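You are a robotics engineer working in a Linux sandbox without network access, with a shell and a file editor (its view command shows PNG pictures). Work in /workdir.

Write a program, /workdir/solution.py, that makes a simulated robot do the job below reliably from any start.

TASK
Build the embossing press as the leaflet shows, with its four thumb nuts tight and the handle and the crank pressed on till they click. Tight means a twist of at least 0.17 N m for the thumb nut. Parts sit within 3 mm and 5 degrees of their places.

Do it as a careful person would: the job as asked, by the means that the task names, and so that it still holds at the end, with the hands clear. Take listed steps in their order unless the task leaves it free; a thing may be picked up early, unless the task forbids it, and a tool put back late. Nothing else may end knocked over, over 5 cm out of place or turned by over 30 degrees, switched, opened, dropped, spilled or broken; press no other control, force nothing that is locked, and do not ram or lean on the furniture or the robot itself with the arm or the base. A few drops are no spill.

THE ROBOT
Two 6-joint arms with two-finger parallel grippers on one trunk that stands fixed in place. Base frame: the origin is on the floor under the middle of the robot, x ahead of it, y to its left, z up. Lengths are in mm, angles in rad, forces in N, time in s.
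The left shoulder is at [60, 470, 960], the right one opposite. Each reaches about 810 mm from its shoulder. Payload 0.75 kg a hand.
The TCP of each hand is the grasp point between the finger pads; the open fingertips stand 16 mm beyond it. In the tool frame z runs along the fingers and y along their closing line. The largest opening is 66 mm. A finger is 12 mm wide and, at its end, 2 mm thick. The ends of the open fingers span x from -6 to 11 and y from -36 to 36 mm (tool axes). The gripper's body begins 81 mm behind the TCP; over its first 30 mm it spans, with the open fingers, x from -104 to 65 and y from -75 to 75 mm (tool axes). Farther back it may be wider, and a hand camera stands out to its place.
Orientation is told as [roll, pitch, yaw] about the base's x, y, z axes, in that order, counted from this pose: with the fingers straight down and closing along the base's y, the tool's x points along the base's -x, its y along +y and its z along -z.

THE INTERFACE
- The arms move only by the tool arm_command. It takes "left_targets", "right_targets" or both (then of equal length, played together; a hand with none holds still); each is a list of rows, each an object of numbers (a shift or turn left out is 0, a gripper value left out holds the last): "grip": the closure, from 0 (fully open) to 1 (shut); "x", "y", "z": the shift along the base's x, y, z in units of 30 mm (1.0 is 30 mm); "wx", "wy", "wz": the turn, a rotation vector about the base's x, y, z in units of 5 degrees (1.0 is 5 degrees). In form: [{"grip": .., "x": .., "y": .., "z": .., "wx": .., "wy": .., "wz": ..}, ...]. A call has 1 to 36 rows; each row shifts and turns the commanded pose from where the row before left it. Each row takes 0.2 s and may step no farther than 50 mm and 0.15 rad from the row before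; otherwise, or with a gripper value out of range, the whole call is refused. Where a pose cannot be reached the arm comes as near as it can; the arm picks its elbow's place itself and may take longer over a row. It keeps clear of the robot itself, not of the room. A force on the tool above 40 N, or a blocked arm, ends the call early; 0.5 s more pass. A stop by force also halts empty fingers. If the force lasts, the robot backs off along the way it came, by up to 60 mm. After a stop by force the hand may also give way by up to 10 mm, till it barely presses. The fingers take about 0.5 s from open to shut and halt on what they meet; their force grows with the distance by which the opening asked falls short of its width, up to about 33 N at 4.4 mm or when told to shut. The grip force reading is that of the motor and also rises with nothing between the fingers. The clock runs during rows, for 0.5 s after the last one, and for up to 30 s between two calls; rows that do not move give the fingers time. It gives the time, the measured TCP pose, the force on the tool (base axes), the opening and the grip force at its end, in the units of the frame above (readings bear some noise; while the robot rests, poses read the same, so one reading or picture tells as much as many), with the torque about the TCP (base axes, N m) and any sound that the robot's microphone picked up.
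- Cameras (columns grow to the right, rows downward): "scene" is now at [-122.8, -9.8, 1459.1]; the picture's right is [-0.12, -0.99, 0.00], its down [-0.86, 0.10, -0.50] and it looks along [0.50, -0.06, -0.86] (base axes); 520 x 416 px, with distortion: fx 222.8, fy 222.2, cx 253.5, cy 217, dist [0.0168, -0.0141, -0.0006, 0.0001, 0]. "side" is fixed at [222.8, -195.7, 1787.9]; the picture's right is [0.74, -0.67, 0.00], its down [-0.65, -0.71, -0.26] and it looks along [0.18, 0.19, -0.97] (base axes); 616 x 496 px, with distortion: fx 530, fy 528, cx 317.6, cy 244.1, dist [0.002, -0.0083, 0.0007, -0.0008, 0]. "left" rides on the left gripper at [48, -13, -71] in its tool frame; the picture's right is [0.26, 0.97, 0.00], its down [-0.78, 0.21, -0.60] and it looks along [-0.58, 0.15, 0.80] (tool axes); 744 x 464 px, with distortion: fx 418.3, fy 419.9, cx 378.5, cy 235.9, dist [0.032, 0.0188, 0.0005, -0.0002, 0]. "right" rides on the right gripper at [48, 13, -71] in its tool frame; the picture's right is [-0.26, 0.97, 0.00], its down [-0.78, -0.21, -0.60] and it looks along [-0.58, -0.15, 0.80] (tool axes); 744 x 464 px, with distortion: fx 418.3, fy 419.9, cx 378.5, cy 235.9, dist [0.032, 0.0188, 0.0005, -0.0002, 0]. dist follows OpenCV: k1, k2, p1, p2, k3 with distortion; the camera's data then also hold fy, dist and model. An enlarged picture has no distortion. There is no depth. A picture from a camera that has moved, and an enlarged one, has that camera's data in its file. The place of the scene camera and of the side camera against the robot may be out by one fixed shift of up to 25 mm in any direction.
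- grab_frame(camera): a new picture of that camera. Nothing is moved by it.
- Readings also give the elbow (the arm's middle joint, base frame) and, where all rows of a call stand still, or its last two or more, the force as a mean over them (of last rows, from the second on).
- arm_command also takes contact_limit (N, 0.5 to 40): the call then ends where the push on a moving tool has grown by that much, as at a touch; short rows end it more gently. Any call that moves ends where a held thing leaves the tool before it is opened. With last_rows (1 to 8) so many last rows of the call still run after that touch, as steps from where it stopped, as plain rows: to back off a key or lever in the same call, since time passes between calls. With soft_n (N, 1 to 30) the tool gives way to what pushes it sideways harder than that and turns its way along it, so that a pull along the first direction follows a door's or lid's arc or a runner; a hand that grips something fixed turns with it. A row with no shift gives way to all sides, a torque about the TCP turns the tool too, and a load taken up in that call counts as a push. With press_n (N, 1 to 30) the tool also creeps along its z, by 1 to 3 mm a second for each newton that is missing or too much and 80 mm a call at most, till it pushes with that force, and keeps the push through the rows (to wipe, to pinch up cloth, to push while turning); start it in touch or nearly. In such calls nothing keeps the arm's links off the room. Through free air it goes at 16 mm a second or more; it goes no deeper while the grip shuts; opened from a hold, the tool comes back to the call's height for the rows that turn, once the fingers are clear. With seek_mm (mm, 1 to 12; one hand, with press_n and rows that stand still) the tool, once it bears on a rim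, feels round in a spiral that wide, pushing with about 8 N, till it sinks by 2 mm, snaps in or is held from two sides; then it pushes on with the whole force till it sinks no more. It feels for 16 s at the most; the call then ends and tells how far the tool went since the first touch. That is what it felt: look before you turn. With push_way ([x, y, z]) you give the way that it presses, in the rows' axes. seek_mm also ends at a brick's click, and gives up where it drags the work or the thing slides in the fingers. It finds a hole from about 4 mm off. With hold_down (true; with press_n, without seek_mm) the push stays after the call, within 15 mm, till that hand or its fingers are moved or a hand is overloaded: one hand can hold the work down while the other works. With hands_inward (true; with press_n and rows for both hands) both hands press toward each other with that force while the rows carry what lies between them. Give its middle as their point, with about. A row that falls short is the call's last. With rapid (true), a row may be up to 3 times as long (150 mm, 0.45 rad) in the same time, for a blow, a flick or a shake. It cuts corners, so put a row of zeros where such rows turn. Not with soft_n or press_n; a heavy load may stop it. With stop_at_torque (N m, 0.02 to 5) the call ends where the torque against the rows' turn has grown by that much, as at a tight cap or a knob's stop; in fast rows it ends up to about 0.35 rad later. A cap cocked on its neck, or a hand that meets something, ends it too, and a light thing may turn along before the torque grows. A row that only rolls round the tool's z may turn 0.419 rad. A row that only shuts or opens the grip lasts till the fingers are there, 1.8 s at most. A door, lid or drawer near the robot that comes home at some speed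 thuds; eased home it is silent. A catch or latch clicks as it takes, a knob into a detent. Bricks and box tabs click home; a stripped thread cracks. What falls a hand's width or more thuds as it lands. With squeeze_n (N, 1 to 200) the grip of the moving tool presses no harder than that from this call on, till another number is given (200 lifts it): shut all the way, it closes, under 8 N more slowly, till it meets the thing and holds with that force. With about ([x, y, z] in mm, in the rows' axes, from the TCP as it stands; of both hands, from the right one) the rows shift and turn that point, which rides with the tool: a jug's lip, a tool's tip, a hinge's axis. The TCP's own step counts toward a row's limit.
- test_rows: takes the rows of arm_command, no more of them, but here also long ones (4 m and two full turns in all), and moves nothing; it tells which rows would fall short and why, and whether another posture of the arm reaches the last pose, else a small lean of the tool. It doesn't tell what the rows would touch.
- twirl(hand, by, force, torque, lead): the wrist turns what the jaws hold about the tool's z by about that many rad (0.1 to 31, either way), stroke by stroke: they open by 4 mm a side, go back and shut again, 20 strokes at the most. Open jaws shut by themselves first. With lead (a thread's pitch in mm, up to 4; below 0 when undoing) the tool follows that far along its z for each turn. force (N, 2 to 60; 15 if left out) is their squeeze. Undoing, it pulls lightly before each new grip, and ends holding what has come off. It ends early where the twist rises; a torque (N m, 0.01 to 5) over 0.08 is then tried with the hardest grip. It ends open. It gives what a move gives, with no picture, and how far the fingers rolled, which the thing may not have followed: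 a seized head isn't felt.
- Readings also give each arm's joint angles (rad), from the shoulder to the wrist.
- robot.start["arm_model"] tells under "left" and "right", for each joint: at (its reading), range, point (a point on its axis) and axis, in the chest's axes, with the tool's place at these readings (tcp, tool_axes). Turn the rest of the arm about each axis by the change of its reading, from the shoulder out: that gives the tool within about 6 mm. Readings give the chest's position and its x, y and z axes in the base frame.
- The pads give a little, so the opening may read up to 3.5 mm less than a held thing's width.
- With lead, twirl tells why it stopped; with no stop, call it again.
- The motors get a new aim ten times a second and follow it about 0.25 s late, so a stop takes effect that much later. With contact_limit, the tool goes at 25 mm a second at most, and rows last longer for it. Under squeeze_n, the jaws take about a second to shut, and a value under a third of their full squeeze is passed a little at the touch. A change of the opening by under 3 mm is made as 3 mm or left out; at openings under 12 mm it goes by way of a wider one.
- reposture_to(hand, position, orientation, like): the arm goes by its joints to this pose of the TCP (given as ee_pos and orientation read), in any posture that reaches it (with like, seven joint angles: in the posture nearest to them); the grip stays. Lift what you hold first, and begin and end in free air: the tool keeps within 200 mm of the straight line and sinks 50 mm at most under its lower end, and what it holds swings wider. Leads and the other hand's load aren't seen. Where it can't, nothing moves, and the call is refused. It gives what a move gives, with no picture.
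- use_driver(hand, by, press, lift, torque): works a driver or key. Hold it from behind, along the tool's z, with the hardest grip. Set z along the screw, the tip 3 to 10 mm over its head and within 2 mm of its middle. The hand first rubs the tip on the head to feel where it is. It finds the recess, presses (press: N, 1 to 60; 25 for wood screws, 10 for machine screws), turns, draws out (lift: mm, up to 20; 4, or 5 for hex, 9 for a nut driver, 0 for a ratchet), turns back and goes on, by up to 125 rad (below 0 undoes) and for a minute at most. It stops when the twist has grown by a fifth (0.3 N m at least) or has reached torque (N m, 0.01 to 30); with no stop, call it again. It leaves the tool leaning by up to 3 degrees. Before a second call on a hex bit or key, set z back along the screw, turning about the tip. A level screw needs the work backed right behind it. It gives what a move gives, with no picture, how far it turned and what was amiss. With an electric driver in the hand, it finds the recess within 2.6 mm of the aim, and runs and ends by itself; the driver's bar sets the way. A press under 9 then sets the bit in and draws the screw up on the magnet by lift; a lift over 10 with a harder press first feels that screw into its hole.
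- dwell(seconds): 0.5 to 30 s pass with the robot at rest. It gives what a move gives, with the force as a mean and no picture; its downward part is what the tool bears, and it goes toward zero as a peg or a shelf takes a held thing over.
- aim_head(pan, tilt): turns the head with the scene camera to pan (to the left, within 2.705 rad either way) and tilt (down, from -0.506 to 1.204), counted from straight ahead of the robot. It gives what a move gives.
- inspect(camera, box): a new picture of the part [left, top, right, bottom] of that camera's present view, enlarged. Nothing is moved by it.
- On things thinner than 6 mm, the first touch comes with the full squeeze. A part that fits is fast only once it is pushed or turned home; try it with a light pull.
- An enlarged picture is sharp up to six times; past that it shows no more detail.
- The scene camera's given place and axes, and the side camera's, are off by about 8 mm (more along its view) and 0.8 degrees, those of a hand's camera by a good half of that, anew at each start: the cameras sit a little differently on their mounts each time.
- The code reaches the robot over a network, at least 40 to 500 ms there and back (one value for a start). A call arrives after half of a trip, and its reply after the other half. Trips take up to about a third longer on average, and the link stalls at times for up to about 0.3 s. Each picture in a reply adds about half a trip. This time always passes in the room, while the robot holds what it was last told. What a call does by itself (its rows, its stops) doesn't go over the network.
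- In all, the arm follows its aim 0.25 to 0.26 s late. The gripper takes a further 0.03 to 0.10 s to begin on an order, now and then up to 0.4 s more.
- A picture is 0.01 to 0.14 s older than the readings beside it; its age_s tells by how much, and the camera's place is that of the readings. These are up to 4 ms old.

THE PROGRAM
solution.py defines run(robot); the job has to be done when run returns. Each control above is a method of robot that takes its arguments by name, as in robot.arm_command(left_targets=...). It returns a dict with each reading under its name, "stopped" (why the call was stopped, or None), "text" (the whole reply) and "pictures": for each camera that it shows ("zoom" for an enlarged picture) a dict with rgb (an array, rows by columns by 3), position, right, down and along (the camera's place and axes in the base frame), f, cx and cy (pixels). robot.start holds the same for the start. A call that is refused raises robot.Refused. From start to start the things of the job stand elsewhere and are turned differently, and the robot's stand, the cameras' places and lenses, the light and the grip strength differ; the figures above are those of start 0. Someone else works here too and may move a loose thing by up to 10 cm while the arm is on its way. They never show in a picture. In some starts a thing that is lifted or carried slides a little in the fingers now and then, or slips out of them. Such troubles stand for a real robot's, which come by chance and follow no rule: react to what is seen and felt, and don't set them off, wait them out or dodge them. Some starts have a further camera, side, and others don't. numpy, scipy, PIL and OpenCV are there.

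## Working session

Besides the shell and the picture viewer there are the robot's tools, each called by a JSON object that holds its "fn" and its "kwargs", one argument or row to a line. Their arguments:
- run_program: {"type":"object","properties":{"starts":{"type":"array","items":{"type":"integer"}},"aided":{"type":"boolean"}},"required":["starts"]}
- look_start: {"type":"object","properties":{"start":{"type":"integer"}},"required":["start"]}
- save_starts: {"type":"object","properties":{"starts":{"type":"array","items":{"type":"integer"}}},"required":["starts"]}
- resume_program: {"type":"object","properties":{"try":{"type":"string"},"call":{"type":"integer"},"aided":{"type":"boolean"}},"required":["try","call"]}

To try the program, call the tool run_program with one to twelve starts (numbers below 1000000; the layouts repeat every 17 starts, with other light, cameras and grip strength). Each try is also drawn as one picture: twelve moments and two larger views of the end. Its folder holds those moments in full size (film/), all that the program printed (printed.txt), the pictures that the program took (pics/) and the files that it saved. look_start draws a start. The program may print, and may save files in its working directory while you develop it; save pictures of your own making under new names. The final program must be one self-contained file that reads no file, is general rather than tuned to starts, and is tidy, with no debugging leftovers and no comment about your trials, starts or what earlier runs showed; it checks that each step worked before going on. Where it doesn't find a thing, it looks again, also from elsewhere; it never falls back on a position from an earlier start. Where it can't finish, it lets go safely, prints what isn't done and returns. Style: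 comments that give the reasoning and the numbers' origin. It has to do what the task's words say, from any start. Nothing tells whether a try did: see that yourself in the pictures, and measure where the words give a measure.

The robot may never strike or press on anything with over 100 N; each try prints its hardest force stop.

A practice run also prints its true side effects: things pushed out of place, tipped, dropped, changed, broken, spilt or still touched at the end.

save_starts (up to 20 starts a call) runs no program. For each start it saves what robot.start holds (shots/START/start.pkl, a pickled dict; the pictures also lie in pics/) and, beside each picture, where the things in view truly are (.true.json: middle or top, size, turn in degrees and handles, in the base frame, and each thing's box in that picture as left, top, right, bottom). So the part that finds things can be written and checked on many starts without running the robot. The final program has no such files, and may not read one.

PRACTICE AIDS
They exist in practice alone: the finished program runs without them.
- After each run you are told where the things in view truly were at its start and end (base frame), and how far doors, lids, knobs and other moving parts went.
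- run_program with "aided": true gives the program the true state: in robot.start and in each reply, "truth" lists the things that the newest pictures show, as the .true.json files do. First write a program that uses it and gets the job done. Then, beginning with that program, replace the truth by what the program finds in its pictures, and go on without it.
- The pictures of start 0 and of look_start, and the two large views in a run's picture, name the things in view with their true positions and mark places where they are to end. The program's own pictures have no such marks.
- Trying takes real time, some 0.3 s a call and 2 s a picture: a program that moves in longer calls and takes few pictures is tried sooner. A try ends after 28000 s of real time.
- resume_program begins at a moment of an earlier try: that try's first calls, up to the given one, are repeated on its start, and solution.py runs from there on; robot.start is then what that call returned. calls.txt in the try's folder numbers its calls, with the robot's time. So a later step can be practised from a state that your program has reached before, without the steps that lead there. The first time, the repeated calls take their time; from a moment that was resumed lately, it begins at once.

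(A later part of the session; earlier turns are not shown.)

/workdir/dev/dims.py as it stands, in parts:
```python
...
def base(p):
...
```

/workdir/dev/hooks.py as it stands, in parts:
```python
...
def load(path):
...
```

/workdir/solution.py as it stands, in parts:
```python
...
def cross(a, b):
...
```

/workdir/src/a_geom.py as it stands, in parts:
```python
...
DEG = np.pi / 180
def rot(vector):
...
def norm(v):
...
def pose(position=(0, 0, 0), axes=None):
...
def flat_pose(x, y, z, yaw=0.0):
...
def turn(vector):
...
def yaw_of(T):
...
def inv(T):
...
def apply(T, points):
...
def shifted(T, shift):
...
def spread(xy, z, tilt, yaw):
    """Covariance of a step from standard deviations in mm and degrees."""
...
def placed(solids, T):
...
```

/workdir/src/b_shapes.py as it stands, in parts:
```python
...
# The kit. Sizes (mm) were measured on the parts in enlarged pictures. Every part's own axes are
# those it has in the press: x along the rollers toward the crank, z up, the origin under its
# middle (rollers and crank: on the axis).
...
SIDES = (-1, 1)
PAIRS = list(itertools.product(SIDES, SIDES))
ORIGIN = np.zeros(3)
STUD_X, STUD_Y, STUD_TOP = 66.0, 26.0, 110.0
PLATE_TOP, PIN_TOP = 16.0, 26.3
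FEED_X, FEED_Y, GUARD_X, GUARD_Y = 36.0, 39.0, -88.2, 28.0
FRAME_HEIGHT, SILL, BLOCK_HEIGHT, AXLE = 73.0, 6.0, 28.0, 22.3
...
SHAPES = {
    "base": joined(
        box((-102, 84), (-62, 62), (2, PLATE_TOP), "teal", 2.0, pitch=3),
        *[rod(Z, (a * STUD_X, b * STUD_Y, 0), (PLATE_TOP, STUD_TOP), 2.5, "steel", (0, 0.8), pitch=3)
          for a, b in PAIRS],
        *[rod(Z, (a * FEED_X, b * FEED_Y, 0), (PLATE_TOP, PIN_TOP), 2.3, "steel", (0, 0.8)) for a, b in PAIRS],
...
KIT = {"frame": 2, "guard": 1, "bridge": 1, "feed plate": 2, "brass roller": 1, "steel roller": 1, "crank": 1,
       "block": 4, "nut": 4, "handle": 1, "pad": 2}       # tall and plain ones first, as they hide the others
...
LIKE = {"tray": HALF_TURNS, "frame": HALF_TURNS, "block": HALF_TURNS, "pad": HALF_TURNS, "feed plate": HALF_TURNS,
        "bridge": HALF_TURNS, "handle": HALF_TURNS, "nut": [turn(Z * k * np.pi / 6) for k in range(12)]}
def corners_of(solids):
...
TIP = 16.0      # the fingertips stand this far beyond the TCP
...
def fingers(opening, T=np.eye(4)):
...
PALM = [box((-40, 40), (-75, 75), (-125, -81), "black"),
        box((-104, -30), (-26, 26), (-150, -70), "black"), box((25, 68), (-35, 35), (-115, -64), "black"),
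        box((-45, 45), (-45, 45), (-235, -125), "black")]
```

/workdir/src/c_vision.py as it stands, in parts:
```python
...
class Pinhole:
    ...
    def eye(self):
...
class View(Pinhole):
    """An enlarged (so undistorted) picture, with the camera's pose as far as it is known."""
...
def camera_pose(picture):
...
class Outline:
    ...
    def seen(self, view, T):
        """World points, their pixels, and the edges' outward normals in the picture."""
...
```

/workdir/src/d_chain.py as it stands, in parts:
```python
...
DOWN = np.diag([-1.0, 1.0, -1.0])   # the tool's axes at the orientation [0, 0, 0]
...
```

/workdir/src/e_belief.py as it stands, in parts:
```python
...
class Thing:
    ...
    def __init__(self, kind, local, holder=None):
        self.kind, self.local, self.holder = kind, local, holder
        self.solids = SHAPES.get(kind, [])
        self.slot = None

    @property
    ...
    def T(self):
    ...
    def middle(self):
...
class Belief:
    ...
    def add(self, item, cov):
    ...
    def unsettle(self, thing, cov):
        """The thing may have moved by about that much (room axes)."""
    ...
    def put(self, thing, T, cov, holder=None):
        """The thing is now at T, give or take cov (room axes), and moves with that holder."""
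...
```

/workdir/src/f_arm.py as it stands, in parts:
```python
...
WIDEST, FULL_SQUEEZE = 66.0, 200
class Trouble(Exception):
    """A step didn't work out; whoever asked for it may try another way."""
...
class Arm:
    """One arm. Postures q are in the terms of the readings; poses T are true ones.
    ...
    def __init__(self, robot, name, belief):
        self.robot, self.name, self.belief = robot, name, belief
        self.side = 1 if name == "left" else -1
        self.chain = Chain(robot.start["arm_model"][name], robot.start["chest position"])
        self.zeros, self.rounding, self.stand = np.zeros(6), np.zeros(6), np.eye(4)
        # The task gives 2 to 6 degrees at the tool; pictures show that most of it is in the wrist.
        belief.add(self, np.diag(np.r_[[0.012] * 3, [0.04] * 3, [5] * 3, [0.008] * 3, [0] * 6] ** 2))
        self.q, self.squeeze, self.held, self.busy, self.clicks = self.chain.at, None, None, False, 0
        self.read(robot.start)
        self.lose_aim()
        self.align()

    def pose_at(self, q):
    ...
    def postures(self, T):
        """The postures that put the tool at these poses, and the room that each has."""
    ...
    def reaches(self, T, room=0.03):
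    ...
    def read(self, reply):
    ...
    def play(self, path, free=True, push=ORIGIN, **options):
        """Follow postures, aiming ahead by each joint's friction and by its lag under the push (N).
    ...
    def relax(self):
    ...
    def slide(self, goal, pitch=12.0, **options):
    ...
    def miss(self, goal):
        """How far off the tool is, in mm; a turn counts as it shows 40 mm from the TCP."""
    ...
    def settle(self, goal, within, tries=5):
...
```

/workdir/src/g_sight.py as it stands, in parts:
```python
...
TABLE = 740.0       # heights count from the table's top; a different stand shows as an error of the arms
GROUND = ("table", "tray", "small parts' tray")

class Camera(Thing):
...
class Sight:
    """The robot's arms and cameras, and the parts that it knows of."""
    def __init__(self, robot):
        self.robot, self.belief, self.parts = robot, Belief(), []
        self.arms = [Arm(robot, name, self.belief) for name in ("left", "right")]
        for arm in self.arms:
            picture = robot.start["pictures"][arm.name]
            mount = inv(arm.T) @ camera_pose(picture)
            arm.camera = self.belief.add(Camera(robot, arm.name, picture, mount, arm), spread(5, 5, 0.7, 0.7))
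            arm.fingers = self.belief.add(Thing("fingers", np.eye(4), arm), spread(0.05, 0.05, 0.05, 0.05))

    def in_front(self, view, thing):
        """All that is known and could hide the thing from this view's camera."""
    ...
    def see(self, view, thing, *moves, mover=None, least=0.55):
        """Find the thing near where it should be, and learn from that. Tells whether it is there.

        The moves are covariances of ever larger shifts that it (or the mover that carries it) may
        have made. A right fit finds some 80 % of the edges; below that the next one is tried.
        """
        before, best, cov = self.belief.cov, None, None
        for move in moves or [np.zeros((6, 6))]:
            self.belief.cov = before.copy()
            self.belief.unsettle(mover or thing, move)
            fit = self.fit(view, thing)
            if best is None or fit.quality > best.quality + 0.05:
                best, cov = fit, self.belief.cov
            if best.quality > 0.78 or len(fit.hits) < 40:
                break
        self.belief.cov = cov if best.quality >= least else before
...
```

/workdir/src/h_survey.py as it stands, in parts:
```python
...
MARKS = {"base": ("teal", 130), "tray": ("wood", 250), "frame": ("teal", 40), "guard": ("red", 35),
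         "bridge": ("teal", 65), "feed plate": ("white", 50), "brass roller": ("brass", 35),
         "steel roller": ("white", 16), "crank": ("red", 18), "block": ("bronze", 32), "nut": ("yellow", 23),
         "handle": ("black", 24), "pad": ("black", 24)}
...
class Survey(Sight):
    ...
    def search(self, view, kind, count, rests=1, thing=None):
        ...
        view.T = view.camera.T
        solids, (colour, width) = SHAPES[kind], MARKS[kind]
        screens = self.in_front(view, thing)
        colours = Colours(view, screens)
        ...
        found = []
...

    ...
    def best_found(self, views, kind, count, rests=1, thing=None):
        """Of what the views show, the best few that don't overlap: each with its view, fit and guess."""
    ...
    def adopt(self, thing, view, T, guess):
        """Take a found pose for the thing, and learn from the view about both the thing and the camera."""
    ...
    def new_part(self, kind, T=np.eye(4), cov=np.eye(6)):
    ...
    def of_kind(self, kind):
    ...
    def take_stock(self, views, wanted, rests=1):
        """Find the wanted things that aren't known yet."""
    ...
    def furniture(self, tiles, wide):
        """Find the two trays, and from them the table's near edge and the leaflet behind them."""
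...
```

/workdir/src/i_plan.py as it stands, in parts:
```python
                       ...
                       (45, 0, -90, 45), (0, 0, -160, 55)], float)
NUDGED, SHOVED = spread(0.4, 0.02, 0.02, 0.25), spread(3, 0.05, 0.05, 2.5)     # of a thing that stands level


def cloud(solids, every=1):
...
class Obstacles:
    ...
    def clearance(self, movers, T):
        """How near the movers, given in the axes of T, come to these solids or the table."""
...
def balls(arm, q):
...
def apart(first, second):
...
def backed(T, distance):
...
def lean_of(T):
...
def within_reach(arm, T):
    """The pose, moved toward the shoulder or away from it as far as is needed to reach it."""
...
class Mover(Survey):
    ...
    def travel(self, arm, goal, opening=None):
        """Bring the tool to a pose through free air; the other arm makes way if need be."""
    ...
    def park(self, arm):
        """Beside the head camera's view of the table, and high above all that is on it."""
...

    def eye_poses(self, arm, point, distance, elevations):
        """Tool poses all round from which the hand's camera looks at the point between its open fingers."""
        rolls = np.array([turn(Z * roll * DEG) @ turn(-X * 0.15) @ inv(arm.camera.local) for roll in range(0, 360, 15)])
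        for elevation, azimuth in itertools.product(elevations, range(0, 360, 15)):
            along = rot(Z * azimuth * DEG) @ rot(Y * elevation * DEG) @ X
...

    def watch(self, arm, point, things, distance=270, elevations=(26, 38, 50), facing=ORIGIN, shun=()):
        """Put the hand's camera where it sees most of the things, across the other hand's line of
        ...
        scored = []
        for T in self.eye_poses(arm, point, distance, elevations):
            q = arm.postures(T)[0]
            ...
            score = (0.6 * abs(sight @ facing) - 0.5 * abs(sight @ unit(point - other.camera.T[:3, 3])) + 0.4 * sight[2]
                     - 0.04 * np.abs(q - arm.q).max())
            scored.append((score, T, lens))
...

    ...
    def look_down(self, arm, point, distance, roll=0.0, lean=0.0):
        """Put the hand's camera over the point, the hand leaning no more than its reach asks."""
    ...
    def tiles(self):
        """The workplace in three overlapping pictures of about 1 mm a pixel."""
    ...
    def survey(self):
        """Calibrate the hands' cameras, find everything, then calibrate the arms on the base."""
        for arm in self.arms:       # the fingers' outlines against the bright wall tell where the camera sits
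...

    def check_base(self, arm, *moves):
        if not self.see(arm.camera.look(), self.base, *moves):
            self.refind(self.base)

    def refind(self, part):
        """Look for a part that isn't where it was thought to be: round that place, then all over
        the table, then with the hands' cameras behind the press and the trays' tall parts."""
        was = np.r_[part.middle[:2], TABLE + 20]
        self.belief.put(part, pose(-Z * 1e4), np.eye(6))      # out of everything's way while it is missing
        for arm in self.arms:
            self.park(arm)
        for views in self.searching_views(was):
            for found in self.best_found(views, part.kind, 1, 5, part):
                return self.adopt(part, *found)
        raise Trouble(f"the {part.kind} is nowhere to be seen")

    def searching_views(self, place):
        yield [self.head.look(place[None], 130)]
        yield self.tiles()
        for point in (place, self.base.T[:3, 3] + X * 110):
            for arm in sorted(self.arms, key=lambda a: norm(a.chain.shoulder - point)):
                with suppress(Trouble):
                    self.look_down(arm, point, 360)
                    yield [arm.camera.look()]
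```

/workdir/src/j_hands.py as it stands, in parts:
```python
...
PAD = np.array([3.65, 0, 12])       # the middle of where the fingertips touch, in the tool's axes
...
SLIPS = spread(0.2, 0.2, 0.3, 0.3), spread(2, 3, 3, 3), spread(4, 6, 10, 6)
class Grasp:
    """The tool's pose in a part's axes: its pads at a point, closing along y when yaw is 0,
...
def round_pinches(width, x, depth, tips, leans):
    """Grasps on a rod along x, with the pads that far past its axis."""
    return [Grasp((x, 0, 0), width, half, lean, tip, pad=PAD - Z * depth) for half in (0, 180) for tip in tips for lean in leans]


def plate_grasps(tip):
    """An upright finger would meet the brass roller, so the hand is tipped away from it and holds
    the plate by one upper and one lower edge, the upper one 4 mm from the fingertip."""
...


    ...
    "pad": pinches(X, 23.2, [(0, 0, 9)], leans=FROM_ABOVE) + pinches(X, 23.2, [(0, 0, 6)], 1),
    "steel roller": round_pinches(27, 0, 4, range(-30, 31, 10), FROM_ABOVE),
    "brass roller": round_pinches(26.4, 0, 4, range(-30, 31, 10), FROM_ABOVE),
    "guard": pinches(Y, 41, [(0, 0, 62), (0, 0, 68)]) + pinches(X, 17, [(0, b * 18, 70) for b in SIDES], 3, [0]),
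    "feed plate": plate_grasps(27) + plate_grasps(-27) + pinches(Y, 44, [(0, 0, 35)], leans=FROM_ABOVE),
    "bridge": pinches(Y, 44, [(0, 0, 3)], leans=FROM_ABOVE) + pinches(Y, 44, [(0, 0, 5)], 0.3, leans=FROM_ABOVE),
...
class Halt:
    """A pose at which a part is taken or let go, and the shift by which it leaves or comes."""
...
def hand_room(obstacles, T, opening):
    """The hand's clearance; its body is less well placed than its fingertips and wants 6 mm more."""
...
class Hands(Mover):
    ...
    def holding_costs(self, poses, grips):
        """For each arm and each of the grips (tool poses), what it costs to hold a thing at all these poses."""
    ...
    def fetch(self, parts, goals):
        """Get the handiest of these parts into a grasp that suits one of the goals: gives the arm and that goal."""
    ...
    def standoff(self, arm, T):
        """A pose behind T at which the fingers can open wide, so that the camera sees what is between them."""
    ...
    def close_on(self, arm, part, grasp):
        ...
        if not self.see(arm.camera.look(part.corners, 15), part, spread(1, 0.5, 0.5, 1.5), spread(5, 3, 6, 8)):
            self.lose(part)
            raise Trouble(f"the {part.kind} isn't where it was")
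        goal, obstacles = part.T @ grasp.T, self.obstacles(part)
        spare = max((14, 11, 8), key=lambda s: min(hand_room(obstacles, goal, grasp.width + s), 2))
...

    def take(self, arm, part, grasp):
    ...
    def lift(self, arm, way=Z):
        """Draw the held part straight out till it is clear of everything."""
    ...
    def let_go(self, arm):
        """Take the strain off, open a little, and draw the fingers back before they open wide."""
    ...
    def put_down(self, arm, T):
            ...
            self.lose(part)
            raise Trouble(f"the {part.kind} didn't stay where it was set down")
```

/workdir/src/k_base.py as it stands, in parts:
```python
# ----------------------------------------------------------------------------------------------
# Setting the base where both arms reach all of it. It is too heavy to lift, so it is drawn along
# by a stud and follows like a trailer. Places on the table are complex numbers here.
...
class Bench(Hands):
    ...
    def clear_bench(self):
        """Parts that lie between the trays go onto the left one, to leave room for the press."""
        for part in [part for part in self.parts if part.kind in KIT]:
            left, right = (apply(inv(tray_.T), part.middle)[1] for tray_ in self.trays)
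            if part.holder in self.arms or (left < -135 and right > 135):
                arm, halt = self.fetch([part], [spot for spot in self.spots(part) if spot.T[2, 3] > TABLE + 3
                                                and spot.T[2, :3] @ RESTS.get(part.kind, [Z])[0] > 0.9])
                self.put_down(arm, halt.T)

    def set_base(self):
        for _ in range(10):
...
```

```bash
cd /workdir; python - <<'E'
import re
p='src/i_plan.py'; s=open(p).read()
a=s.index("    def check_base(self, arm, *moves):")
s=s[:a]+'''    def check_base(self, arm, *moves):
        if not self.see(arm.camera.look(), self.base, *moves):
            self.lose(self.base)

    def lose(self, part):
        part.lost = True
        raise Trouble(f"the {part.kind} isn't where it should be")

    def refind(self, part):
        """Look for a part that isn't where it was thought to be: round that place, then all over
        the table, then with the hands' cameras behind the press and the trays' tall parts."""
        for arm in self.arms:
            self.park(arm)
        was = np.r_[part.middle[:2], TABLE + 20]
        if not (part.middle[2] > TABLE and self.see(self.head.look(part.corners, 40), part, NUDGED, least=0.7)):
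            self.belief.put(part, pose(was + NOWHERE), np.eye(6))
            found = next((f for views in self.searching_views(was) for f in self.best_found(views, part.kind, 1, 5, part)), None)
            if found is None:
                raise Trouble(f"the {part.kind} is nowhere to be seen")
            self.adopt(part, *found)
        part.lost = False

    def searching_views(self, place):
        yield [self.head.look(place[None], 130)]
        yield self.tiles()
        behind = [apply(tray_.T, (70, side * 70, 20)) for tray_ in self.trays for side in SIDES]
        for point in (place, np.r_[self.base.T[:2, 3] + (110, 0), TABLE], *behind):
            arm = min(self.arms, key=lambda a: norm(a.chain.shoulder - point) + 1000 * (a.held is not None))
            with suppress(Trouble):
                self.look_down(arm, point, 360)
                yield [arm.camera.look()]

    def find_lost(self, kind):
        for part in self.parts:
            if part.lost and part.kind in ("base", kind):
                self.refind(part)
'''
s=s.replace('''        for arm in self.arms:
            for roll, lean in ((0, 0), (1.2, 0.3), (-1.2, 0)):
                with suppress(Trouble):
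                    self.look_down(arm, apply(self.base.T, Z * 30), 290, roll, lean)
                    self.check_base(arm)
            self.park(arm)
''','''        for kind, count in KIT.items():     # what is hidden now is looked for when its turn comes
            for _ in range(count - len(self.of_kind(kind))):
                self.new_part(kind, shifted(self.trays[0].T, NOWHERE)).lost = True

    def calibrate(self):
        """Views of the base from several postures tell the joints' zero errors."""
        self.find_lost("base")
        for arm in self.arms:
            for roll, lean in ((0, 0), (1.2, 0.3), (-1.2, 0)):
                self.look_down(arm, apply(self.base.T, Z * 30), 290, roll, lean)
                self.check_base(arm)
            self.park(arm)
''').replace('''"""Calibrate the hands' cameras, find everything, then calibrate the arms on the base."""''','''"""Calibrate the hands' cameras, and find everything with the head's."""''')
s=s.replace('''of a thing that stands level
''','''of a thing that stands level
NOWHERE = -1e4 * Z      # where a missing part is kept, out of everything's way
''')
open(p,'w').write(s)
p='src/e_belief.py'; s=open(p).read()
s=s.replace("        self.slot = None\n","        self.slot, self.lost = None, False\n"); open(p,'w').write(s)
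p='src/f_arm.py'; s=open(p).read()
s=s.replace("        self.q, self.squeeze, self.held, self.busy, self.clicks = self.chain.at, None, None, False, 0\n","        self.q, self.squeeze, self.busy, self.clicks = self.chain.at, None, False, 0\n        self.held, self.width = None, 0.0       # the part in the fingers, and their opening on it\n"); open(p,'w').write(s)
p='src/g_sight.py'; s=open(p).read()
s=s.replace('''GROUND = (''','''STILL = np.zeros((6, 6))
GROUND = (''').replace("moves or [np.zeros((6, 6))]","moves or [STILL]"); open(p,'w').write(s)
p='src/h_survey.py'; s=open(p).read()
s=s.replace('''        solids, (colour, width) = SHAPES[kind], MARKS[kind]
''','''        colour, width = MARKS[kind]
        solids = SHAPES[kind] + [s for p in self.parts if thing and p.holder is thing for s in placed(p.solids, p.local)]
'''); open(p,'w').write(s)
p='src/j_hands.py'; s=open(p).read()
s=s.replace('''            self.lose(part)
            raise Trouble(f"the {part.kind} isn't where it was")
''','''            self.lose(part)
''').replace('''            raise Trouble(f"the {part.kind} didn't stay where it was set down")
''','')
open(p,'w').write(s)
E
cat > src/l_fit.py <<'E'


# ----------------------------------------------------------------------------------------------
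# Fitting a part. The fits have about 0.7 mm of play, so both hands' cameras watch: the holding
# hand's from behind the part, the other's from the side.
# ----------------------------------------------------------------------------------------------

OVERTRAVEL = 3.0        # the arm gives about 1 mm a newton, so this is a light push


class Seat:
    """Where a part belongs: at an offset from one guide, or midway between two. It comes in against
    the way, meets the guides at the entry height, and is let go short of home by up to the slack."""

    def __init__(self, kind, guides, offset, entry, short=0.0, slack=2.0, way=Z, facing=ORIGIN):
        self.kind, self.guides, self.offset, self.entry = kind, guides, np.array(offset, float), entry
        self.short, self.slack, self.way, self.facing = short, slack, way, facing
        self.part, self.snaps = None, kind in ("handle", "crank")

    def at(self, height):
        mouths = np.array([apply(guide.T, self.offset + self.way * self.entry) for guide in self.guides])
        along = mouths[-1] - mouths[0] + 1e-3 * self.guides[0].T[:3, 0]
        return flat_pose(*mouths.mean(0), np.arctan2(along[1], along[0])) @ pose(self.way * (height - self.entry))

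    @property
    def outward(self):
        return self.at(0)[:3, :3] @ self.way

    @property
    def hover(self):
        """A height at which the part is clear of the whole press."""
        bottom = apply(self.at(0), corners_of(SHAPES[self.kind]))[:, 2].min()
        return 14 + (TABLE + STUD_TOP - bottom if self.way is Z else self.entry + 6)

    @property
    def height(self):
        return (self.part.T - self.at(0))[:3, 3] @ self.outward

    @property
    def tilt(self):
        return np.arccos(min(self.part.T[:3, :3] @ self.way @ self.outward, 1))

    def astray(self, T):
        """How far the part's holes and guiding edges, some way out from its middle, are beside those of pose T."""
        keys = 0.7 * corners_of(self.part.solids) * (1 - self.way) * (self.way is Z)
        return norm(np.cross(apply(T, keys) - apply(self.part.T, keys), self.outward)).max()


class Fitter(Bench):
    def study(self, arm, seat, *moves):
        """Look at the seat and its part with both hands' cameras. Tells whether the part was seen."""
        marks = list(dict.fromkeys([self.base, *seat.guides]))
        for mark in marks:
            self.belief.unsettle(mark, NUDGED / 4)
        self.belief.unsettle(seat.part, moves[0])
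        region = np.r_[seat.part.corners, apply(seat.at(seat.entry / 2), corners_of(seat.part.solids))]
        anchored = seen = False
        for view in (self.other(arm).camera.look(region, 25), arm.camera.look()):
            for mark in marks:
                anchored |= self.see(view, mark, *[STILL, SHOVED][:2 - anchored], mover=self.base)
            seen |= self.see(view, seat.part, STILL, *moves[1:])
        if not anchored:
            self.check_base(self.other(arm), STILL, SHOVED)
        return seen

    def stand_by(self, arm, seat, tools):
        """Bring the other hand's camera to bear on the seat, clear of the poses that this arm will take."""
        arm.busy = True
        self.watch(self.other(arm), seat.at(seat.entry)[:3, 3], [seat.part, *seat.guides],
                   facing=seat.at(0)[:3, :3] @ seat.facing, shun=arm.postures(np.array(tools))[0])
        arm.busy = False

    def insert(self, arm, seat, turned):
        part, beside = seat.part, np.eye(4)

        def goal(height):
            return seat.at(height) @ beside @ turned @ inv(part.local)

        def look():
            if not self.study(arm, seat, *SLIPS):
                raise Trouble(f"the {part.kind} doesn't show in the fingers")

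        def centre(height, within):
            for _ in range(8):
                arm.slide(goal(height), pitch=5, free=height > seat.entry)
                if seat.astray(goal(height) @ part.local) < within and arm.miss(goal(height)) < 0.8 + within:
                    break

        self.travel(arm, goal(seat.hover))
        self.stand_by(arm, seat, [goal(0), backed(goal(0), 60)])
        look()
        if hand_room(self.obstacles(part), goal(seat.short), arm.opening + 2) < -4:
            raise Trouble(f"the {part.kind} has slid in the fingers")
        if seat.hover > seat.entry + 20:
            centre(seat.hover - 6, 1.5)
            centre(seat.entry + 8, 1.5)
            look()
        height, end = seat.entry + 4, seat.short or -OVERTRAVEL
        for snags in range(8):
            centre(height, 0.45)
            look()
            if seat.astray(goal(height) @ part.local) > 0.6:
                centre(height, 0.45)
            # A part that has snagged shows as a lag of the arm; further in, rubbing adds to that.
            for height, lag in zip(np.r_[np.arange(height - 10, end + 2, -12), end], [3.5] + [5.5] * 9):
                arm.slide(goal(height), pitch=2.5, free=False)
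                if seat.height > height + lag:
                    break
            look()
            if seat.height < seat.short + seat.slack and seat.tilt < 5 * DEG:
                return
            height = seat.height + 4
            arm.slide(shifted(arm.T, 4 * seat.outward), pitch=2.5, free=False)
            # If looking again doesn't help, the pictures mislead: feel round in a widening spiral.
            beside = pose(rot(seat.way * 2.4 * snags) @ Y * 0.45 * np.sqrt(snags))
        raise Trouble(f"the {part.kind} doesn't go in")

    def sits(self, arm, seat, *moves):
        """Whether the part, which has been let go at its seat, is in it."""
        if not self.study(arm, seat, *moves):
            self.lose(seat.part)
        aside = norm(np.cross((seat.part.T - seat.at(0))[:3, 3], seat.outward))
        return seat.height < (seat.entry - 1.5 if seat.snaps else 1.5) and seat.tilt < (8 if seat.snaps else 4) * DEG and aside < 2.5

    def mount(self, seat):
        """Bring a part into its seat, from wherever an earlier attempt has left it."""
        self.find_lost("base")
        if seat.part and (seat.part.lost or seat.part.holder is self.base):
            arm = min(self.arms, key=lambda a: norm(a.chain.shoulder - seat.at(0)[:3, 3]))
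            if seat.part.holder is not self.base:
                self.belief.put(seat.part, seat.at(0), NUDGED, self.base)
            seat.part.lost = False
            self.look_down(arm, seat.part.middle, 220, self.chance.uniform(-1, 1))
            self.stand_by(arm, seat, [arm.T])
            with suppress(Trouble):
                if self.sits(arm, seat, SLIPS[0], spread(1, 4, 5, 3), spread(4, seat.entry / 2, 10, 8)):
                    return
        self.find_lost(seat.kind)
        parts = [arm.held for arm in self.arms if arm.held] or [seat.part]
        if parts == [None]:
            parts = [part for part in self.of_kind(seat.kind) if part.holder is None]
        likes = LIKE.get(seat.kind, [np.eye(4)])
        goals = [Halt(seat.at(seat.short) @ like, seat.outward * (seat.hover - seat.short), spare=2) for like in likes]
        arm, halt = self.fetch(parts, goals)
        seat.part = arm.held
        self.insert(arm, seat, likes[goals.index(halt)])
        self.belief.put(seat.part, seat.at(seat.height * seat.snaps), spread(0.6, 0.2, 0.3, 0.8), self.base)
        self.let_go(arm)
        if not self.sits(arm, seat, SLIPS[0] * 9 * seat.snaps, spread(1, 4, 5, 3)):
            raise Trouble(f"the {seat.kind} doesn't sit")

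    def recover(self):
        """After a setback: take the strain off, note a part that has fallen, and draw the hands clear."""
        for arm in self.arms:
            arm.busy, part = False, arm.held
            with suppress(Trouble):
                arm.relax()
                if part and arm.opening < 5:
                    self.belief.put(part, part.T, SHOVED)
                    part.lost, arm.held = True, None
                if arm.held:
                    self.lift(arm, self.base.T[:3, 0] if part.kind == "crank" and part.middle[2] > TABLE + 22 else Z)
                elif arm.opening < WIDEST - 5:
                    self.let_go(arm)

    def persist(self, step, *arguments):
        for self.setbacks in range(8):
            with suppress(Trouble):
                return step(*arguments)
            self.recover()
        return step(*arguments)
E
cat > src/m_job.py <<'E'


# ----------------------------------------------------------------------------------------------
# The job.
# ----------------------------------------------------------------------------------------------

BRIDGE_TOP, THREAD_START, LEAD = 97.0, 102.7, 1.0      # a nut slides down to the thread, then takes 5.7 turns
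TIGHT = 0.27            # N m over the twist of a running nut: the task's 0.17, and the reading's error twice
RUNNING_SQUEEZE = 15    # N; the fingers slip round a nut at about 0.2 N m with it
NUT_STEP = 7.5 * DEG
WRIST_ON_AXIS = -1.0    # degrees of lean that put the wrist over the pads, so that only the last joint turns


def pokes(opening, yaws):
    """Tool poses with the fingertips on a face whose normal is z; leaning, their lower corner is at its origin."""
    return [Grasp(ORIGIN, opening, yaw, lean, cost=abs(lean) / 4, pad=np.array([PAD[0] - np.clip(lean / 2, -5, 5), 0, TIP]))
            for yaw in yaws for lean in range(-50, 51, 5)]


class Job(Fitter):
    def stroke(self, seat):
        """The arm that can turn a nut furthest at one go, and its tool's poses for that in the seat's axes."""
        turns = np.array([turn(-Z * NUT_STEP * k) for k in range(96)])
        obstacles, strokes = self.obstacles(seat.part), []
        for arm, lean in itertools.product(self.arms, (WRIST_ON_AXIS, -8, 8, -16, 16, -24, 24, -32, 32, -40, 40)):
            tools = turns @ Grasp((0, 0, 6.5 + abs(lean) / 15), 0, 0, lean).T
            q, room = arm.postures(np.array([seat.at(-6), seat.at(30)])[:, None] @ tools)
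            good = (room.min(0) > 0.15) & (np.abs(np.diff(q[0], axis=0, prepend=q[0, :1])).max(1) < 0.5)
            for k in np.flatnonzero(good):
                good[k] = hand_room(obstacles, seat.at(-5) @ tools[k], 33) > 0.5
            for run in np.split(np.arange(96), np.flatnonzero(~good)):
                if len(run) > 8:
                    strokes.append((len(run) - abs(lean) / 2 + 4 * self.setbacks * self.chance.random(), arm, tools[run[1:]]))
        if not strokes:
            raise Trouble("no arm can turn the nut")
        return max(strokes, key=lambda stroke: stroke[0])[1:]

    def screw_down(self, seat):
        """Run the nut down with a light grip till it stops, then turn it on in small steps with the
        full grip till the wrist's torque shows that it is tight."""
        if self.setbacks:
            self.mount(seat)
        nut, (arm, tools) = seat.part, self.stroke(seat)
        self.travel(arm, within_reach(arm, self.standoff(arm, seat.at(seat.height) @ tools[0])), WIDEST)
        self.stand_by(arm, seat, seat.at(0) @ tools[::4])
        self.sits(arm, seat, SLIPS[0])
        running, snug = [], False
        for _ in range(6 + int(400 / len(tools))):
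            start = seat.at(max(seat.height, BRIDGE_TOP - THREAD_START))
            arm.slide(start @ tools[0], pitch=5, opening=35)
            arm.settle(start @ tools[0], 0.8)
            arm.grip(0, FULL_SQUEEZE if snug else RUNNING_SQUEEZE)
            if not 20 < arm.opening < 26:
                raise Trouble("the fingers missed the nut")
            angles = np.arange(1, 20) * 2 * DEG if snug else np.arange(1, len(tools)) * NUT_STEP
            path = arm.postures(np.array([start @ flat_pose(0, 0, -LEAD * a / (2 * np.pi), -a) @ tools[0] for a in angles]))[0]
            width, proving, tight = arm.opening, snug, False
            for piece in np.array_split(np.arange(len(path)), len(path) if proving else len(path) // 6 + 1):
                arm.play(path[piece], free=False)
                running += [arm.twist][:len(running) < 10]
                twist = arm.twist - np.clip(np.median(running), -0.05, 0.1)
                tight, snug = proving and twist > TIGHT, twist > 0.1 or arm.opening > width + 0.6
                if tight or (snug and not proving) or arm.opening < 20:
                    break
            arm.relax()
            arm.grip(35)
            height = max(seat.height - LEAD * angles[piece[-1]] / (2 * np.pi), BRIDGE_TOP - THREAD_START)
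            nut.local = shifted(nut.local, Z * (height - seat.height))
            snug |= height == BRIDGE_TOP - THREAD_START and not proving
            if tight:
                self.let_go(arm)
                self.sits(arm, seat, SLIPS[0], spread(0.2, 3, 1, 1))
                if seat.height < BRIDGE_TOP - THREAD_START + 1.5:
                    return
                raise Trouble("the nut binds before it is down")
            arm.play([*path[:piece[-1]][::-1], arm.postures(start @ tools[0])[0]])
            view = self.other(arm).camera.look(self.base.corners)
            self.see(view, self.base, NUDGED, SHOVED)
        raise Trouble("the nut doesn't get tight")

    def poke_for(self, arms, face, grasps, shun=()):
        """The best arm and pose to press on a face with, clear of the given balls."""
        obstacles, off = self.obstacles(), face @ pose(4 * Z)
        costs = self.holding_costs(np.array([face, face @ pose(25 * Z)]), np.array([g.T for g in grasps]))
        costs += np.array([g.cost for g in grasps]) + self.chance.random(len(grasps)) * min(self.setbacks, 3)
        for side, index in zip(*np.unravel_index(np.argsort(costs, axis=None), costs.shape)):
            arm, grasp = self.arms[side], grasps[index]
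            if (arm in arms and costs[side, index] < np.inf and hand_room(obstacles, off @ grasp.T, grasp.width) > 2.5
                    and all(apart(balls(arm, arm.postures(face @ grasp.T)[0]), other) > 20 for other in shun)):
                return arm, grasp
        raise Trouble("no hand can press there")

    def press(self, arm, part, face, grasp, forces):
        """Set the fingertips on a face of the part, and press ever harder till it clicks."""
        self.travel(arm, self.standoff(arm, part.T @ face @ grasp.T), WIDEST)
        view = arm.camera.look()
        self.see(view, self.base, NUDGED, SHOVED)
        self.see(view, part, SLIPS[0])
        arm.grip(grasp.width, FULL_SQUEEZE)
        clicks, face = arm.clicks, part.T @ face
        arm.slide(face @ pose(12 * Z) @ grasp.T, pitch=6)
        arm.settle(face @ pose(5 * Z) @ grasp.T, 1)
        arm.slide(face @ pose(-Z) @ grasp.T, pitch=2, free=False)
        q = arm.postures(face @ pose(-2 * Z) @ grasp.T)[0]
        for force in forces:
            if arm.clicks == clicks:
                arm.play([q], free=False, push=-force * face[:3, 2])

    def ease_off(self, arm):
        arm.relax()
        arm.slide(within_reach(arm, self.standoff(arm, arm.T)), pitch=6, free=False)
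        arm.grip(WIDEST)

    def snap_on(self, seat, face, grasps, clicks, bridge):
        """Mount the handle or the crank and press it home. A level push would shift the press, so
        the other hand holds that down meanwhile."""
        def clicked():
            return sum(arm.clicks for arm in self.arms) > clicks

        self.mount(seat)
        if clicked():
            return
        arm, grasp = self.poke_for(self.arms, seat.part.T @ face, grasps)
        other = self.other(arm)
        if seat.way is X:
            top, shun = pose((-15, 0, 8)), [balls(arm, arm.postures(seat.part.T @ face @ grasp.T)[0])]
            self.press(other, bridge, top, self.poke_for([other], bridge.T @ top, pokes(0, range(0, 360, 15)), shun)[1], (8, 15, 22))
            other.busy = True
        self.press(arm, seat.part, face, grasp, range(3, 37, 3))        # the task gives 5 to 25 N
        self.ease_off(arm)
        if other.busy:
            other.busy = False
            self.ease_off(other)
        self.belief.unsettle(self.base, NUDGED)
        self.belief.unsettle(seat.part, SLIPS[1] / 4)
        if not clicked():
            raise Trouble(f"the {seat.kind} doesn't click")

    def steps(self):
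        """The leaflet's steps in their order; each is named before it is done."""
        def mounted(*seats):
            for seat in seats:
                self.persist(self.mount, seat)
            return [seat.part for seat in seats]

        def in_frames(kind, z, **options):
            return mounted(*[Seat(kind, [frame], Z * z, FRAME_HEIGHT - z, **options) for frame in frames])

        def on_base(kind, places, z, top, **options):
            return [Seat(kind, [self.base], (x, y, z), top - z, **options) for x, y in places]

        yield "the base"
        self.survey()
        for step in (self.calibrate, self.clear_bench, self.set_base):
            self.persist(step)
        yield "the side frames"
        frames = mounted(*on_base("frame", [(a * STUD_X, 0) for a in SIDES], PLATE_TOP, STUD_TOP))
        for roller_, z in (("steel roller", SILL), ("brass roller", SILL + BLOCK_HEIGHT)):
            yield f"the {roller_} with its blocks"
            mounted(Seat(roller_, in_frames("block", z), Z * AXLE, 19, facing=Y))   # its body meets the blocks first
        yield "the pads"
        in_frames("pad", SILL + 2 * BLOCK_HEIGHT, short=4, slack=2.8)       # the brass roller stops the fingers
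        yield "the guard and the feed plates"
        mounted(*on_base("guard", [(GUARD_X + 0.5, 0)], PLATE_TOP, PIN_TOP))
        mounted(*on_base("feed plate", [(0, b * FEED_Y) for b in SIDES], PLATE_TOP, PIN_TOP, short=2, slack=2.8))
        yield "the bridge"
        bridge, = mounted(*on_base("bridge", [(0, 0)], PLATE_TOP + FRAME_HEIGHT, STUD_TOP))
        yield "the thumb nuts"
        for seat in on_base("nut", [(a * STUD_X, a * b * STUD_Y) for b, a in PAIRS], THREAD_START, STUD_TOP):    # crosswise
            mounted(seat)
            self.persist(self.screw_down, seat)
        yield "the crank"
        self.persist(self.snap_on, Seat("crank", self.of_kind("steel roller"), X * 85, 14, slack=7, way=X, facing=Z),
                     pose(X * 20.2, rot(Y * np.pi / 2)), pokes(0, range(0, 360, 15)), sum(a.clicks for a in self.arms), bridge)
        yield "the handle"
        self.persist(self.snap_on, Seat("handle", [bridge], Z * 8, 6.5, slack=4),
                     pose(Z * 31), pokes(36, (90, 270)), sum(a.clicks for a in self.arms), bridge)

    def finish(self):
        """Set down what a hand still holds, and take both hands away."""
        self.recover()
        for arm in self.arms:
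            with suppress(Trouble):
                if arm.held:
                    obstacles, grip = self.obstacles(arm.held), inv(arm.held.local)
                    spots = self.spots(arm.held)
                    self.put_down(arm, max(spots, key=lambda s: arm.reaches(s.poses @ grip) * 50
                                           + hand_room(obstacles, s.T @ grip, arm.opening + 8)).T)
            with suppress(Trouble):
                self.park(arm)


def run(robot):
    job, doing = Job(robot), None
    try:
        for doing in job.steps():
            print("next:", doing)
        print("The press is built.")
    except Trouble as trouble:
        print(f"Not done: {doing} and all that follows in the leaflet, because {trouble}.")
    finally:
        job.finish()
E
sed -i 's/^    def set_base(self):/    def set_base(self):\n        self.find_lost("base")/' src/k_base.py
python - <<'E'
p='/workdir/src/k_base.py'; s=open(p).read()
s=s.replace('''            if part.holder in self.arms or (left < -135 and right > 135):
''','''            if part.holder in self.arms or (left < -135 and right > 135):
                self.find_lost(part.kind)
''').replace('for part in [part for part in self.parts if part.kind in KIT]:','for part in sorted((part for part in self.parts if part.kind in KIT), key=lambda part: part.holder is None):')
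open(p,'w').write(s)
E
cat > dev/mklayouts.py <<'E'
# offline survey of the 17 stored layouts -> dev/layouts.pkl
exec(open('/workdir/dev/vis.py').read())
L={}
for n in range(1,18):
    P=pickle.load(open(glob.glob('/workdir/runs/00[78]_start%d'%n)[0]+'/survey.pkl','rb'))
    S=Survey.__new__(Survey); S.belief=Belief(); S.parts=[]; S.arms=[]; S.trays=[]; S.table=None
    S.head=S.belief.add(Camera(None,'scene',P[0],camera_pose(P[0])),spread(14,16,.6,.6)); V=[View(p,camera_pose(p)) for p in P]
    for v in V: v.camera=S.head
    S.take_stock(V[2:3],{'base':1}); S.base=S.parts[0]; S.furniture(V[1:],V[0])
    S.take_stock([V[1],V[3]],KIT); S.take_stock(V[1:],KIT,5)
    L[n]=[(p.kind,p.T) for p in S.parts]; print(n,len(L[n]),end='; ',flush=True)
pickle.dump(L,open('/workdir/dev/layouts.pkl','wb'))
E
python dev/build.py; time python dev/mklayouts.py 2>&1 | tail -5; ls shots | tr '\n' ' '
```

```text
2274 lines
1 25; 2 25; 3 25; 4 25; 5 25; 6 25; 7 25; 8 25; 9 25; 10 25; 11 25; 12 25; 13 25; 14 25; 15 25; 16 25; 17 25; 0 1 10 11 12 13 14 15 16 17 18 19 2 3 4 5 6 7 8 9 
real	6m19.385s
user	6m14.835s
sys	0m0.418s
```

```bash
cd /workdir; cat > dev/mock.py <<'E'
# kinematic mock of the whole job on the stored layouts: mock.py [-v] n...
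exec(open('/workdir/dev/vis.py').read())
import time,traceback
np.set_printoptions(precision=0)
VERB='-v' in sys.argv
LAY=pickle.load(open('/workdir/dev/layouts.pkl','rb'))
class Bot:
    class Refused(Exception): pass
OUT=[]; ROWS=[0]
def note(s):
    OUT.append(s)
    if VERB: print(s)
def play(self,path,free=True,push=ORIGIN,opening=None):
    assert np.abs(np.diff(np.array([self.q]+list(path)),axis=0)).max()<1.2,'jump'
    self.q=np.array(path[-1]); self.T=self.pose_at(self.q); ROWS[0]+=len(path)+4
    if opening is not None: self.opening=min(opening,66)
    if norm(push)>23: self.clicks+=1
    self.twist=.5*(self.squeeze==200 and self.opening<30)
def grip(self,o,squeeze=None):
    self.squeeze=squeeze or self.squeeze; self.opening=min(o,66) if o>0 else (self.want or 22.7); self.want=None
Arm.play=play; Arm.grip=grip; Arm.align=lambda s:None; Arm.want=None
Camera.look=lambda *a,**k:None; Sight.see=lambda *a,**k:True
_c=Hands.close_on
def close_on(self,arm,part,g):
    arm.want=g.width-1; r=hand_room(self.obstacles(part),part.T@g.T,g.width+9)
    note('%s:%s%.0f%s'%(part.kind[:3],arm.name[0].upper(),lean_of(part.T@g.T)/DEG,'(%.1f)'%r if r<1 else '')); _c(self,arm,part,g)
Hands.close_on=close_on
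_p=Hands.put_down
def put_down(self,arm,T): note('>%s'%T[:2,3]); _p(self,arm,T)
Hands.put_down=put_down
_i=Fitter.insert
def insert(self,arm,seat,t):
    T=seat.at(seat.short)@t@inv(seat.part.local); r=hand_room(self.obstacles(seat.part),T,arm.opening+3)
    note('>%.0f%s'%(lean_of(T)/DEG,'(%.1f)'%r if r<1 else '')); _i(self,arm,seat,t); arm.slide(T)
Fitter.insert=insert
_s=Job.stroke
def stroke(self,seat):
    arm,t=_s(self,seat); note('turn:%s%.0f/%.0f'%(arm.name[0].upper(),lean_of(t[0])/DEG,len(t)*7.5)); return arm,t
Job.stroke=stroke
_pr=Job.press
def press(self,arm,part,face,g,f):
    arm.want=.1; note('press:%s%.0f'%(arm.name[0].upper(),lean_of(part.T@face@g.T)/DEG)); _pr(self,arm,part,face,g,f)
Job.press=press
_r=Mover.route
def route(self,arm,goal,o):
    r=_r(self,arm,goal,o)
    if r[0]>6: note('LACK%.0f'%r[0])
    return r
Mover.route=route
def persist(self,step,*a):
    for self.setbacks in range(2):
        try:
            r=step(*a)
            if step.__name__=='set_base': note('AT %s %.0f'%(self.base.T[:2,3],yaw_of(self.base.T)/DEG))
            return r
        except Trouble as e:
            note('!!%s'%e)
            if VERB: traceback.print_exc()
            self.recover()
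    raise Trouble('gave up')
Fitter.persist=persist
def survey(self):
    off=np.array([0,0,TABLE-LAY[self.n][0][1][2,3]])
    for k,T in LAY[self.n]: self.new_part(k,shifted(T,off))
    self.base=self.parts[0]; self.trays=self.of_kind("small parts' tray")+self.of_kind('tray'); self.table=self.of_kind('table')[0]
    for a in self.arms: a.play=lambda *x,**k:None; a.q=a.postures(pose((300,a.side*400,1080),DOWN))[0]; a.T=a.pose_at(a.q); del a.play
Mover.survey=survey
if os.environ.get('X'): exec(open(os.environ['X']).read())
for n in [int(a) for a in sys.argv[1:] if a.isdigit()]:
    b=Bot(); b.start=pickle.load(open('/workdir/shots/%d/start.pkl'%n,'rb')); J=Job(b); J.n=n; OUT.clear(); ROWS[0]=0; t=time.time()
    try:
        for s in J.steps():
            if VERB: print('==',s,'%.0fs'%(time.time()-t))
    except Trouble as e: note('FAILED')
    except Exception: note(traceback.format_exc()[-700:])
    print('##',n,'%.0fs cpu %.0fs sim'%(time.time()-t,ROWS[0]*.2),' '.join(OUT).replace(' >','>'),flush=True)
E
export OMP_NUM_THREADS=1 OPENBLAS_NUM_THREADS=1; timeout 550 python dev/mock.py 5 2>&1 | tail -20
```

```text
## 5 42s cpu 819s sim blo:L0>[445. 165.] nut:L2>[295. 165.] bas:L0 bas:R0 AT [351.  -6.] -117 fra:L0>0 fra:L0>0 blo:L7>8 blo:L15>15 ste:R1>0(0.1) blo:L0>0 blo:L7>8 bra:R0>0 pad:L0>0(-0.3) pad:L7>7(1.0) gua:L0>0 fee:R27>27(0.7) fee:R30>28(0.7) bri:R0>0 nut:L0>0 turn:L1/338 !!the right hand finds no place to look from turn:L1/338 !!the right hand finds no place to look from FAILED
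```

```bash
cd /workdir; python - <<'E'
p='src/i_plan.py'; s=open(p).read()
s=s.replace('''    def eye_poses(self, arm, point, distance, elevations):''','''    def eye_poses(self, arm, point):''')
s=s.replace('''        for elevation, azimuth in itertools.product(elevations, range(0, 360, 15)):''','''        for distance, elevation, azimuth in itertools.product((260, 320, 400), (22, 34, 48), range(0, 360, 15)):''')
s=s.replace('''    def watch(self, arm, point, things, distance=270, elevations=(26, 38, 50), facing=ORIGIN, shun=()):''','''    def watch(self, arm, point, things, facing=ORIGIN, shun=()):''')
s=s.replace("self.eye_poses(arm, point, distance, elevations)","self.eye_poses(arm, point)")
s=s.replace('''                     - 0.04 * np.abs(q - arm.q).max())''','''                     - 0.04 * np.abs(q - arm.q).max() - norm(point - lens.eye) / 600)''')
open(p,'w').write(s)
E
export OMP_NUM_THREADS=1 OPENBLAS_NUM_THREADS=1; (timeout 550 python dev/mock.py 5 1 2 > /tmp/m1.txt 2>&1 &  timeout 550 python dev/mock.py 11 3 4 > /tmp/m2.txt 2>&1; wait); cat /tmp/m1.txt /tmp/m2.txt
```

```text
## 5 36s cpu 728s sim blo:L0>[445. 165.] nut:L2>[295. 165.] bas:L0 bas:R0 AT [351.  -6.] -117 fra:L0>0 fra:L0>0 blo:L7>8 blo:L15>15 ste:R1>0(0.1) blo:L0>0 blo:L7>8 bra:R0 LACK36>0 pad:L0>0(-0.3) pad:L7>7(1.0) gua:L0>0 fee:R27>27(0.7) fee:R30>28(0.7) LACK46 !!the left arm has no free way>[ 490. -105.] fee:R28>28(0.7) LACK46 !!the left arm has no free way FAILED
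## 1 15s cpu 306s sim blo:L15>[430. 105.] bas:R15 bas:R30 AT [465. -71.] -130 fra:L22>22 fra:L30>30 blo:L30>30 blo:L38>38 !!there is no way to take the steel roller !!there is no way to take the steel roller FAILED
## 2 5s cpu 38s sim !!there is no way to take the handle !!there is no way to take the handle FAILED
## 11 13s cpu 164s sim bas:R30 bas:R30 AT [468. -16.] -128 fra:L7>7 fra:L15>15 LACK91 !!the right arm has no free way !!there is no way to take the frame FAILED
## 3 28s cpu 685s sim blo:L8>[490. 165.] bas:R0 bas:L15 AT [388. -20.] -123 fra:L0>0 fra:L7>7 blo:L15>15 blo:L15>15 ste:R0>0(0.1) blo:L0>0 blo:L15>15 bra:R0>0 pad:L0>0(-0.3) pad:L16>16 gua:L0>0 fee:R27>27(0.7) fee:R30>28(0.7) bri:R0>0 LACK13 !!the left arm has no free way !!there is no way to take the bridge FAILED
## 4 9s cpu 87s sim blo:L0>[460. 105.] nut:L11(0.1)>[325. 105.] !!there is no way to take the handle !!there is no way to take the handle FAILED
```

```bash
cd /workdir; cat > /tmp/x1.py <<'E'
def route(self,arm,goal,o):
    r=_r(self,arm,goal,o)
    if r[0]>6:
        ot=self.other(arm); ob=balls(ot,ot.q); O=self.obstacles(arm.held); mv=fingers(o)+PALM
        print('LACK',r[0],arm.name,'from',arm.T[:3,3],arm.q/DEG,'to',goal[:3,3],arm.postures(goal)[0]/DEG,'other',ot.T[:3,3],ot.q/DEG,ot.busy)
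        if r[1]: print('  arms',np.array([apart(balls(arm,q),ob) for q in r[1]][::2]),'obst',np.array([O.clearance(mv,arm.pose_at(q)) for q in r[1]][::2]))
    return r
Mover.route=route
E
export OMP_NUM_THREADS=1 OPENBLAS_NUM_THREADS=1; (X=/tmp/x1.py python dev/mock.py 5 > /tmp/m1.txt 2>&1 &  X=/tmp/x1.py python dev/mock.py 11 3 > /tmp/m2.txt 2>&1; wait); cat /tmp/m1.txt /tmp/m2.txt | grep -v '^##' | sed 's/\.\([] ]\)/\1/g; s/  */ /g'
```

```text
LACK 36.15212704849732 right from [108 -67 926] [101 18 101 -41 74 103] to [ 509 -336 827] [ 17 33 88 -0 59 -74] other [309 -59 870] [ 66 50 48 -5 76 -140] False
 arms [ 51 54 72 88 92 53 19 -11 -17 2 36 74 122 174 218 232 218 205 186 171 161 157 158] obst [25 25 25 25 25 25 25 25 25 25 25 25 25 25 25 25 25 25 25 25 25 25 25]
LACK 45.7874461544758 left from [499 127 858] [ 21 56 56 56 86 158] to [260 -89 870] [ 83 51 54 -41 73 145] other [386 -29 905] [ 44 43 57 28 82 158] True
 arms [114 94 86 91 107 82 43 15 -20 -24 3 59 50 51 54 56 58] obst [25 25 25 25 25 25 25 25 25 25 25 25 25 25 25 25 21]
LACK 45.756459172334715 left from [499 127 858] [ 21 56 56 56 86 158] to [260 -89 870] [ 83 51 54 -41 73 145] other [386 -29 905] [ 44 43 57 28 82 158] True
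 arms [114 94 86 91 108 82 43 15 -20 -24 3 59 50 51 54 56 58] obst [25 25 25 25 25 25 25 25 25 25 25 25 25 25 25 25 21]
LACK 91.48824153277853 right from [ 608 -156 939] [ 13 53 54 74 73 142] to [214 -69 947] [ 86 15 102 -44 67 90] other [401 -47 930] [ 58 52 34 -5 80 -160] True
 arms [139 132 132 143 152 68 1 -50 -73 -40 8 51 68 68 55 50 52] obst [25 25 25 25 25 25 25 25 25 25 25 25 25 25 25 25 25]
LACK 13.095353378077093 left from [132 -42 894] [ 96 39 72 -41 78 94] to [443 187 947] [ 21 22 90 43 69 -115] other [390 -17 879] [54 48 49 -0 83 -3] True
 arms [ 97 90 94 110 115 119 84 56 35 18 6 8 25 51 81 109 112 89 72 63 62] obst [25 25 25 25 25 25 25 25 25 25 25 25 25 25 25 25 25 25 25 25 25]
```

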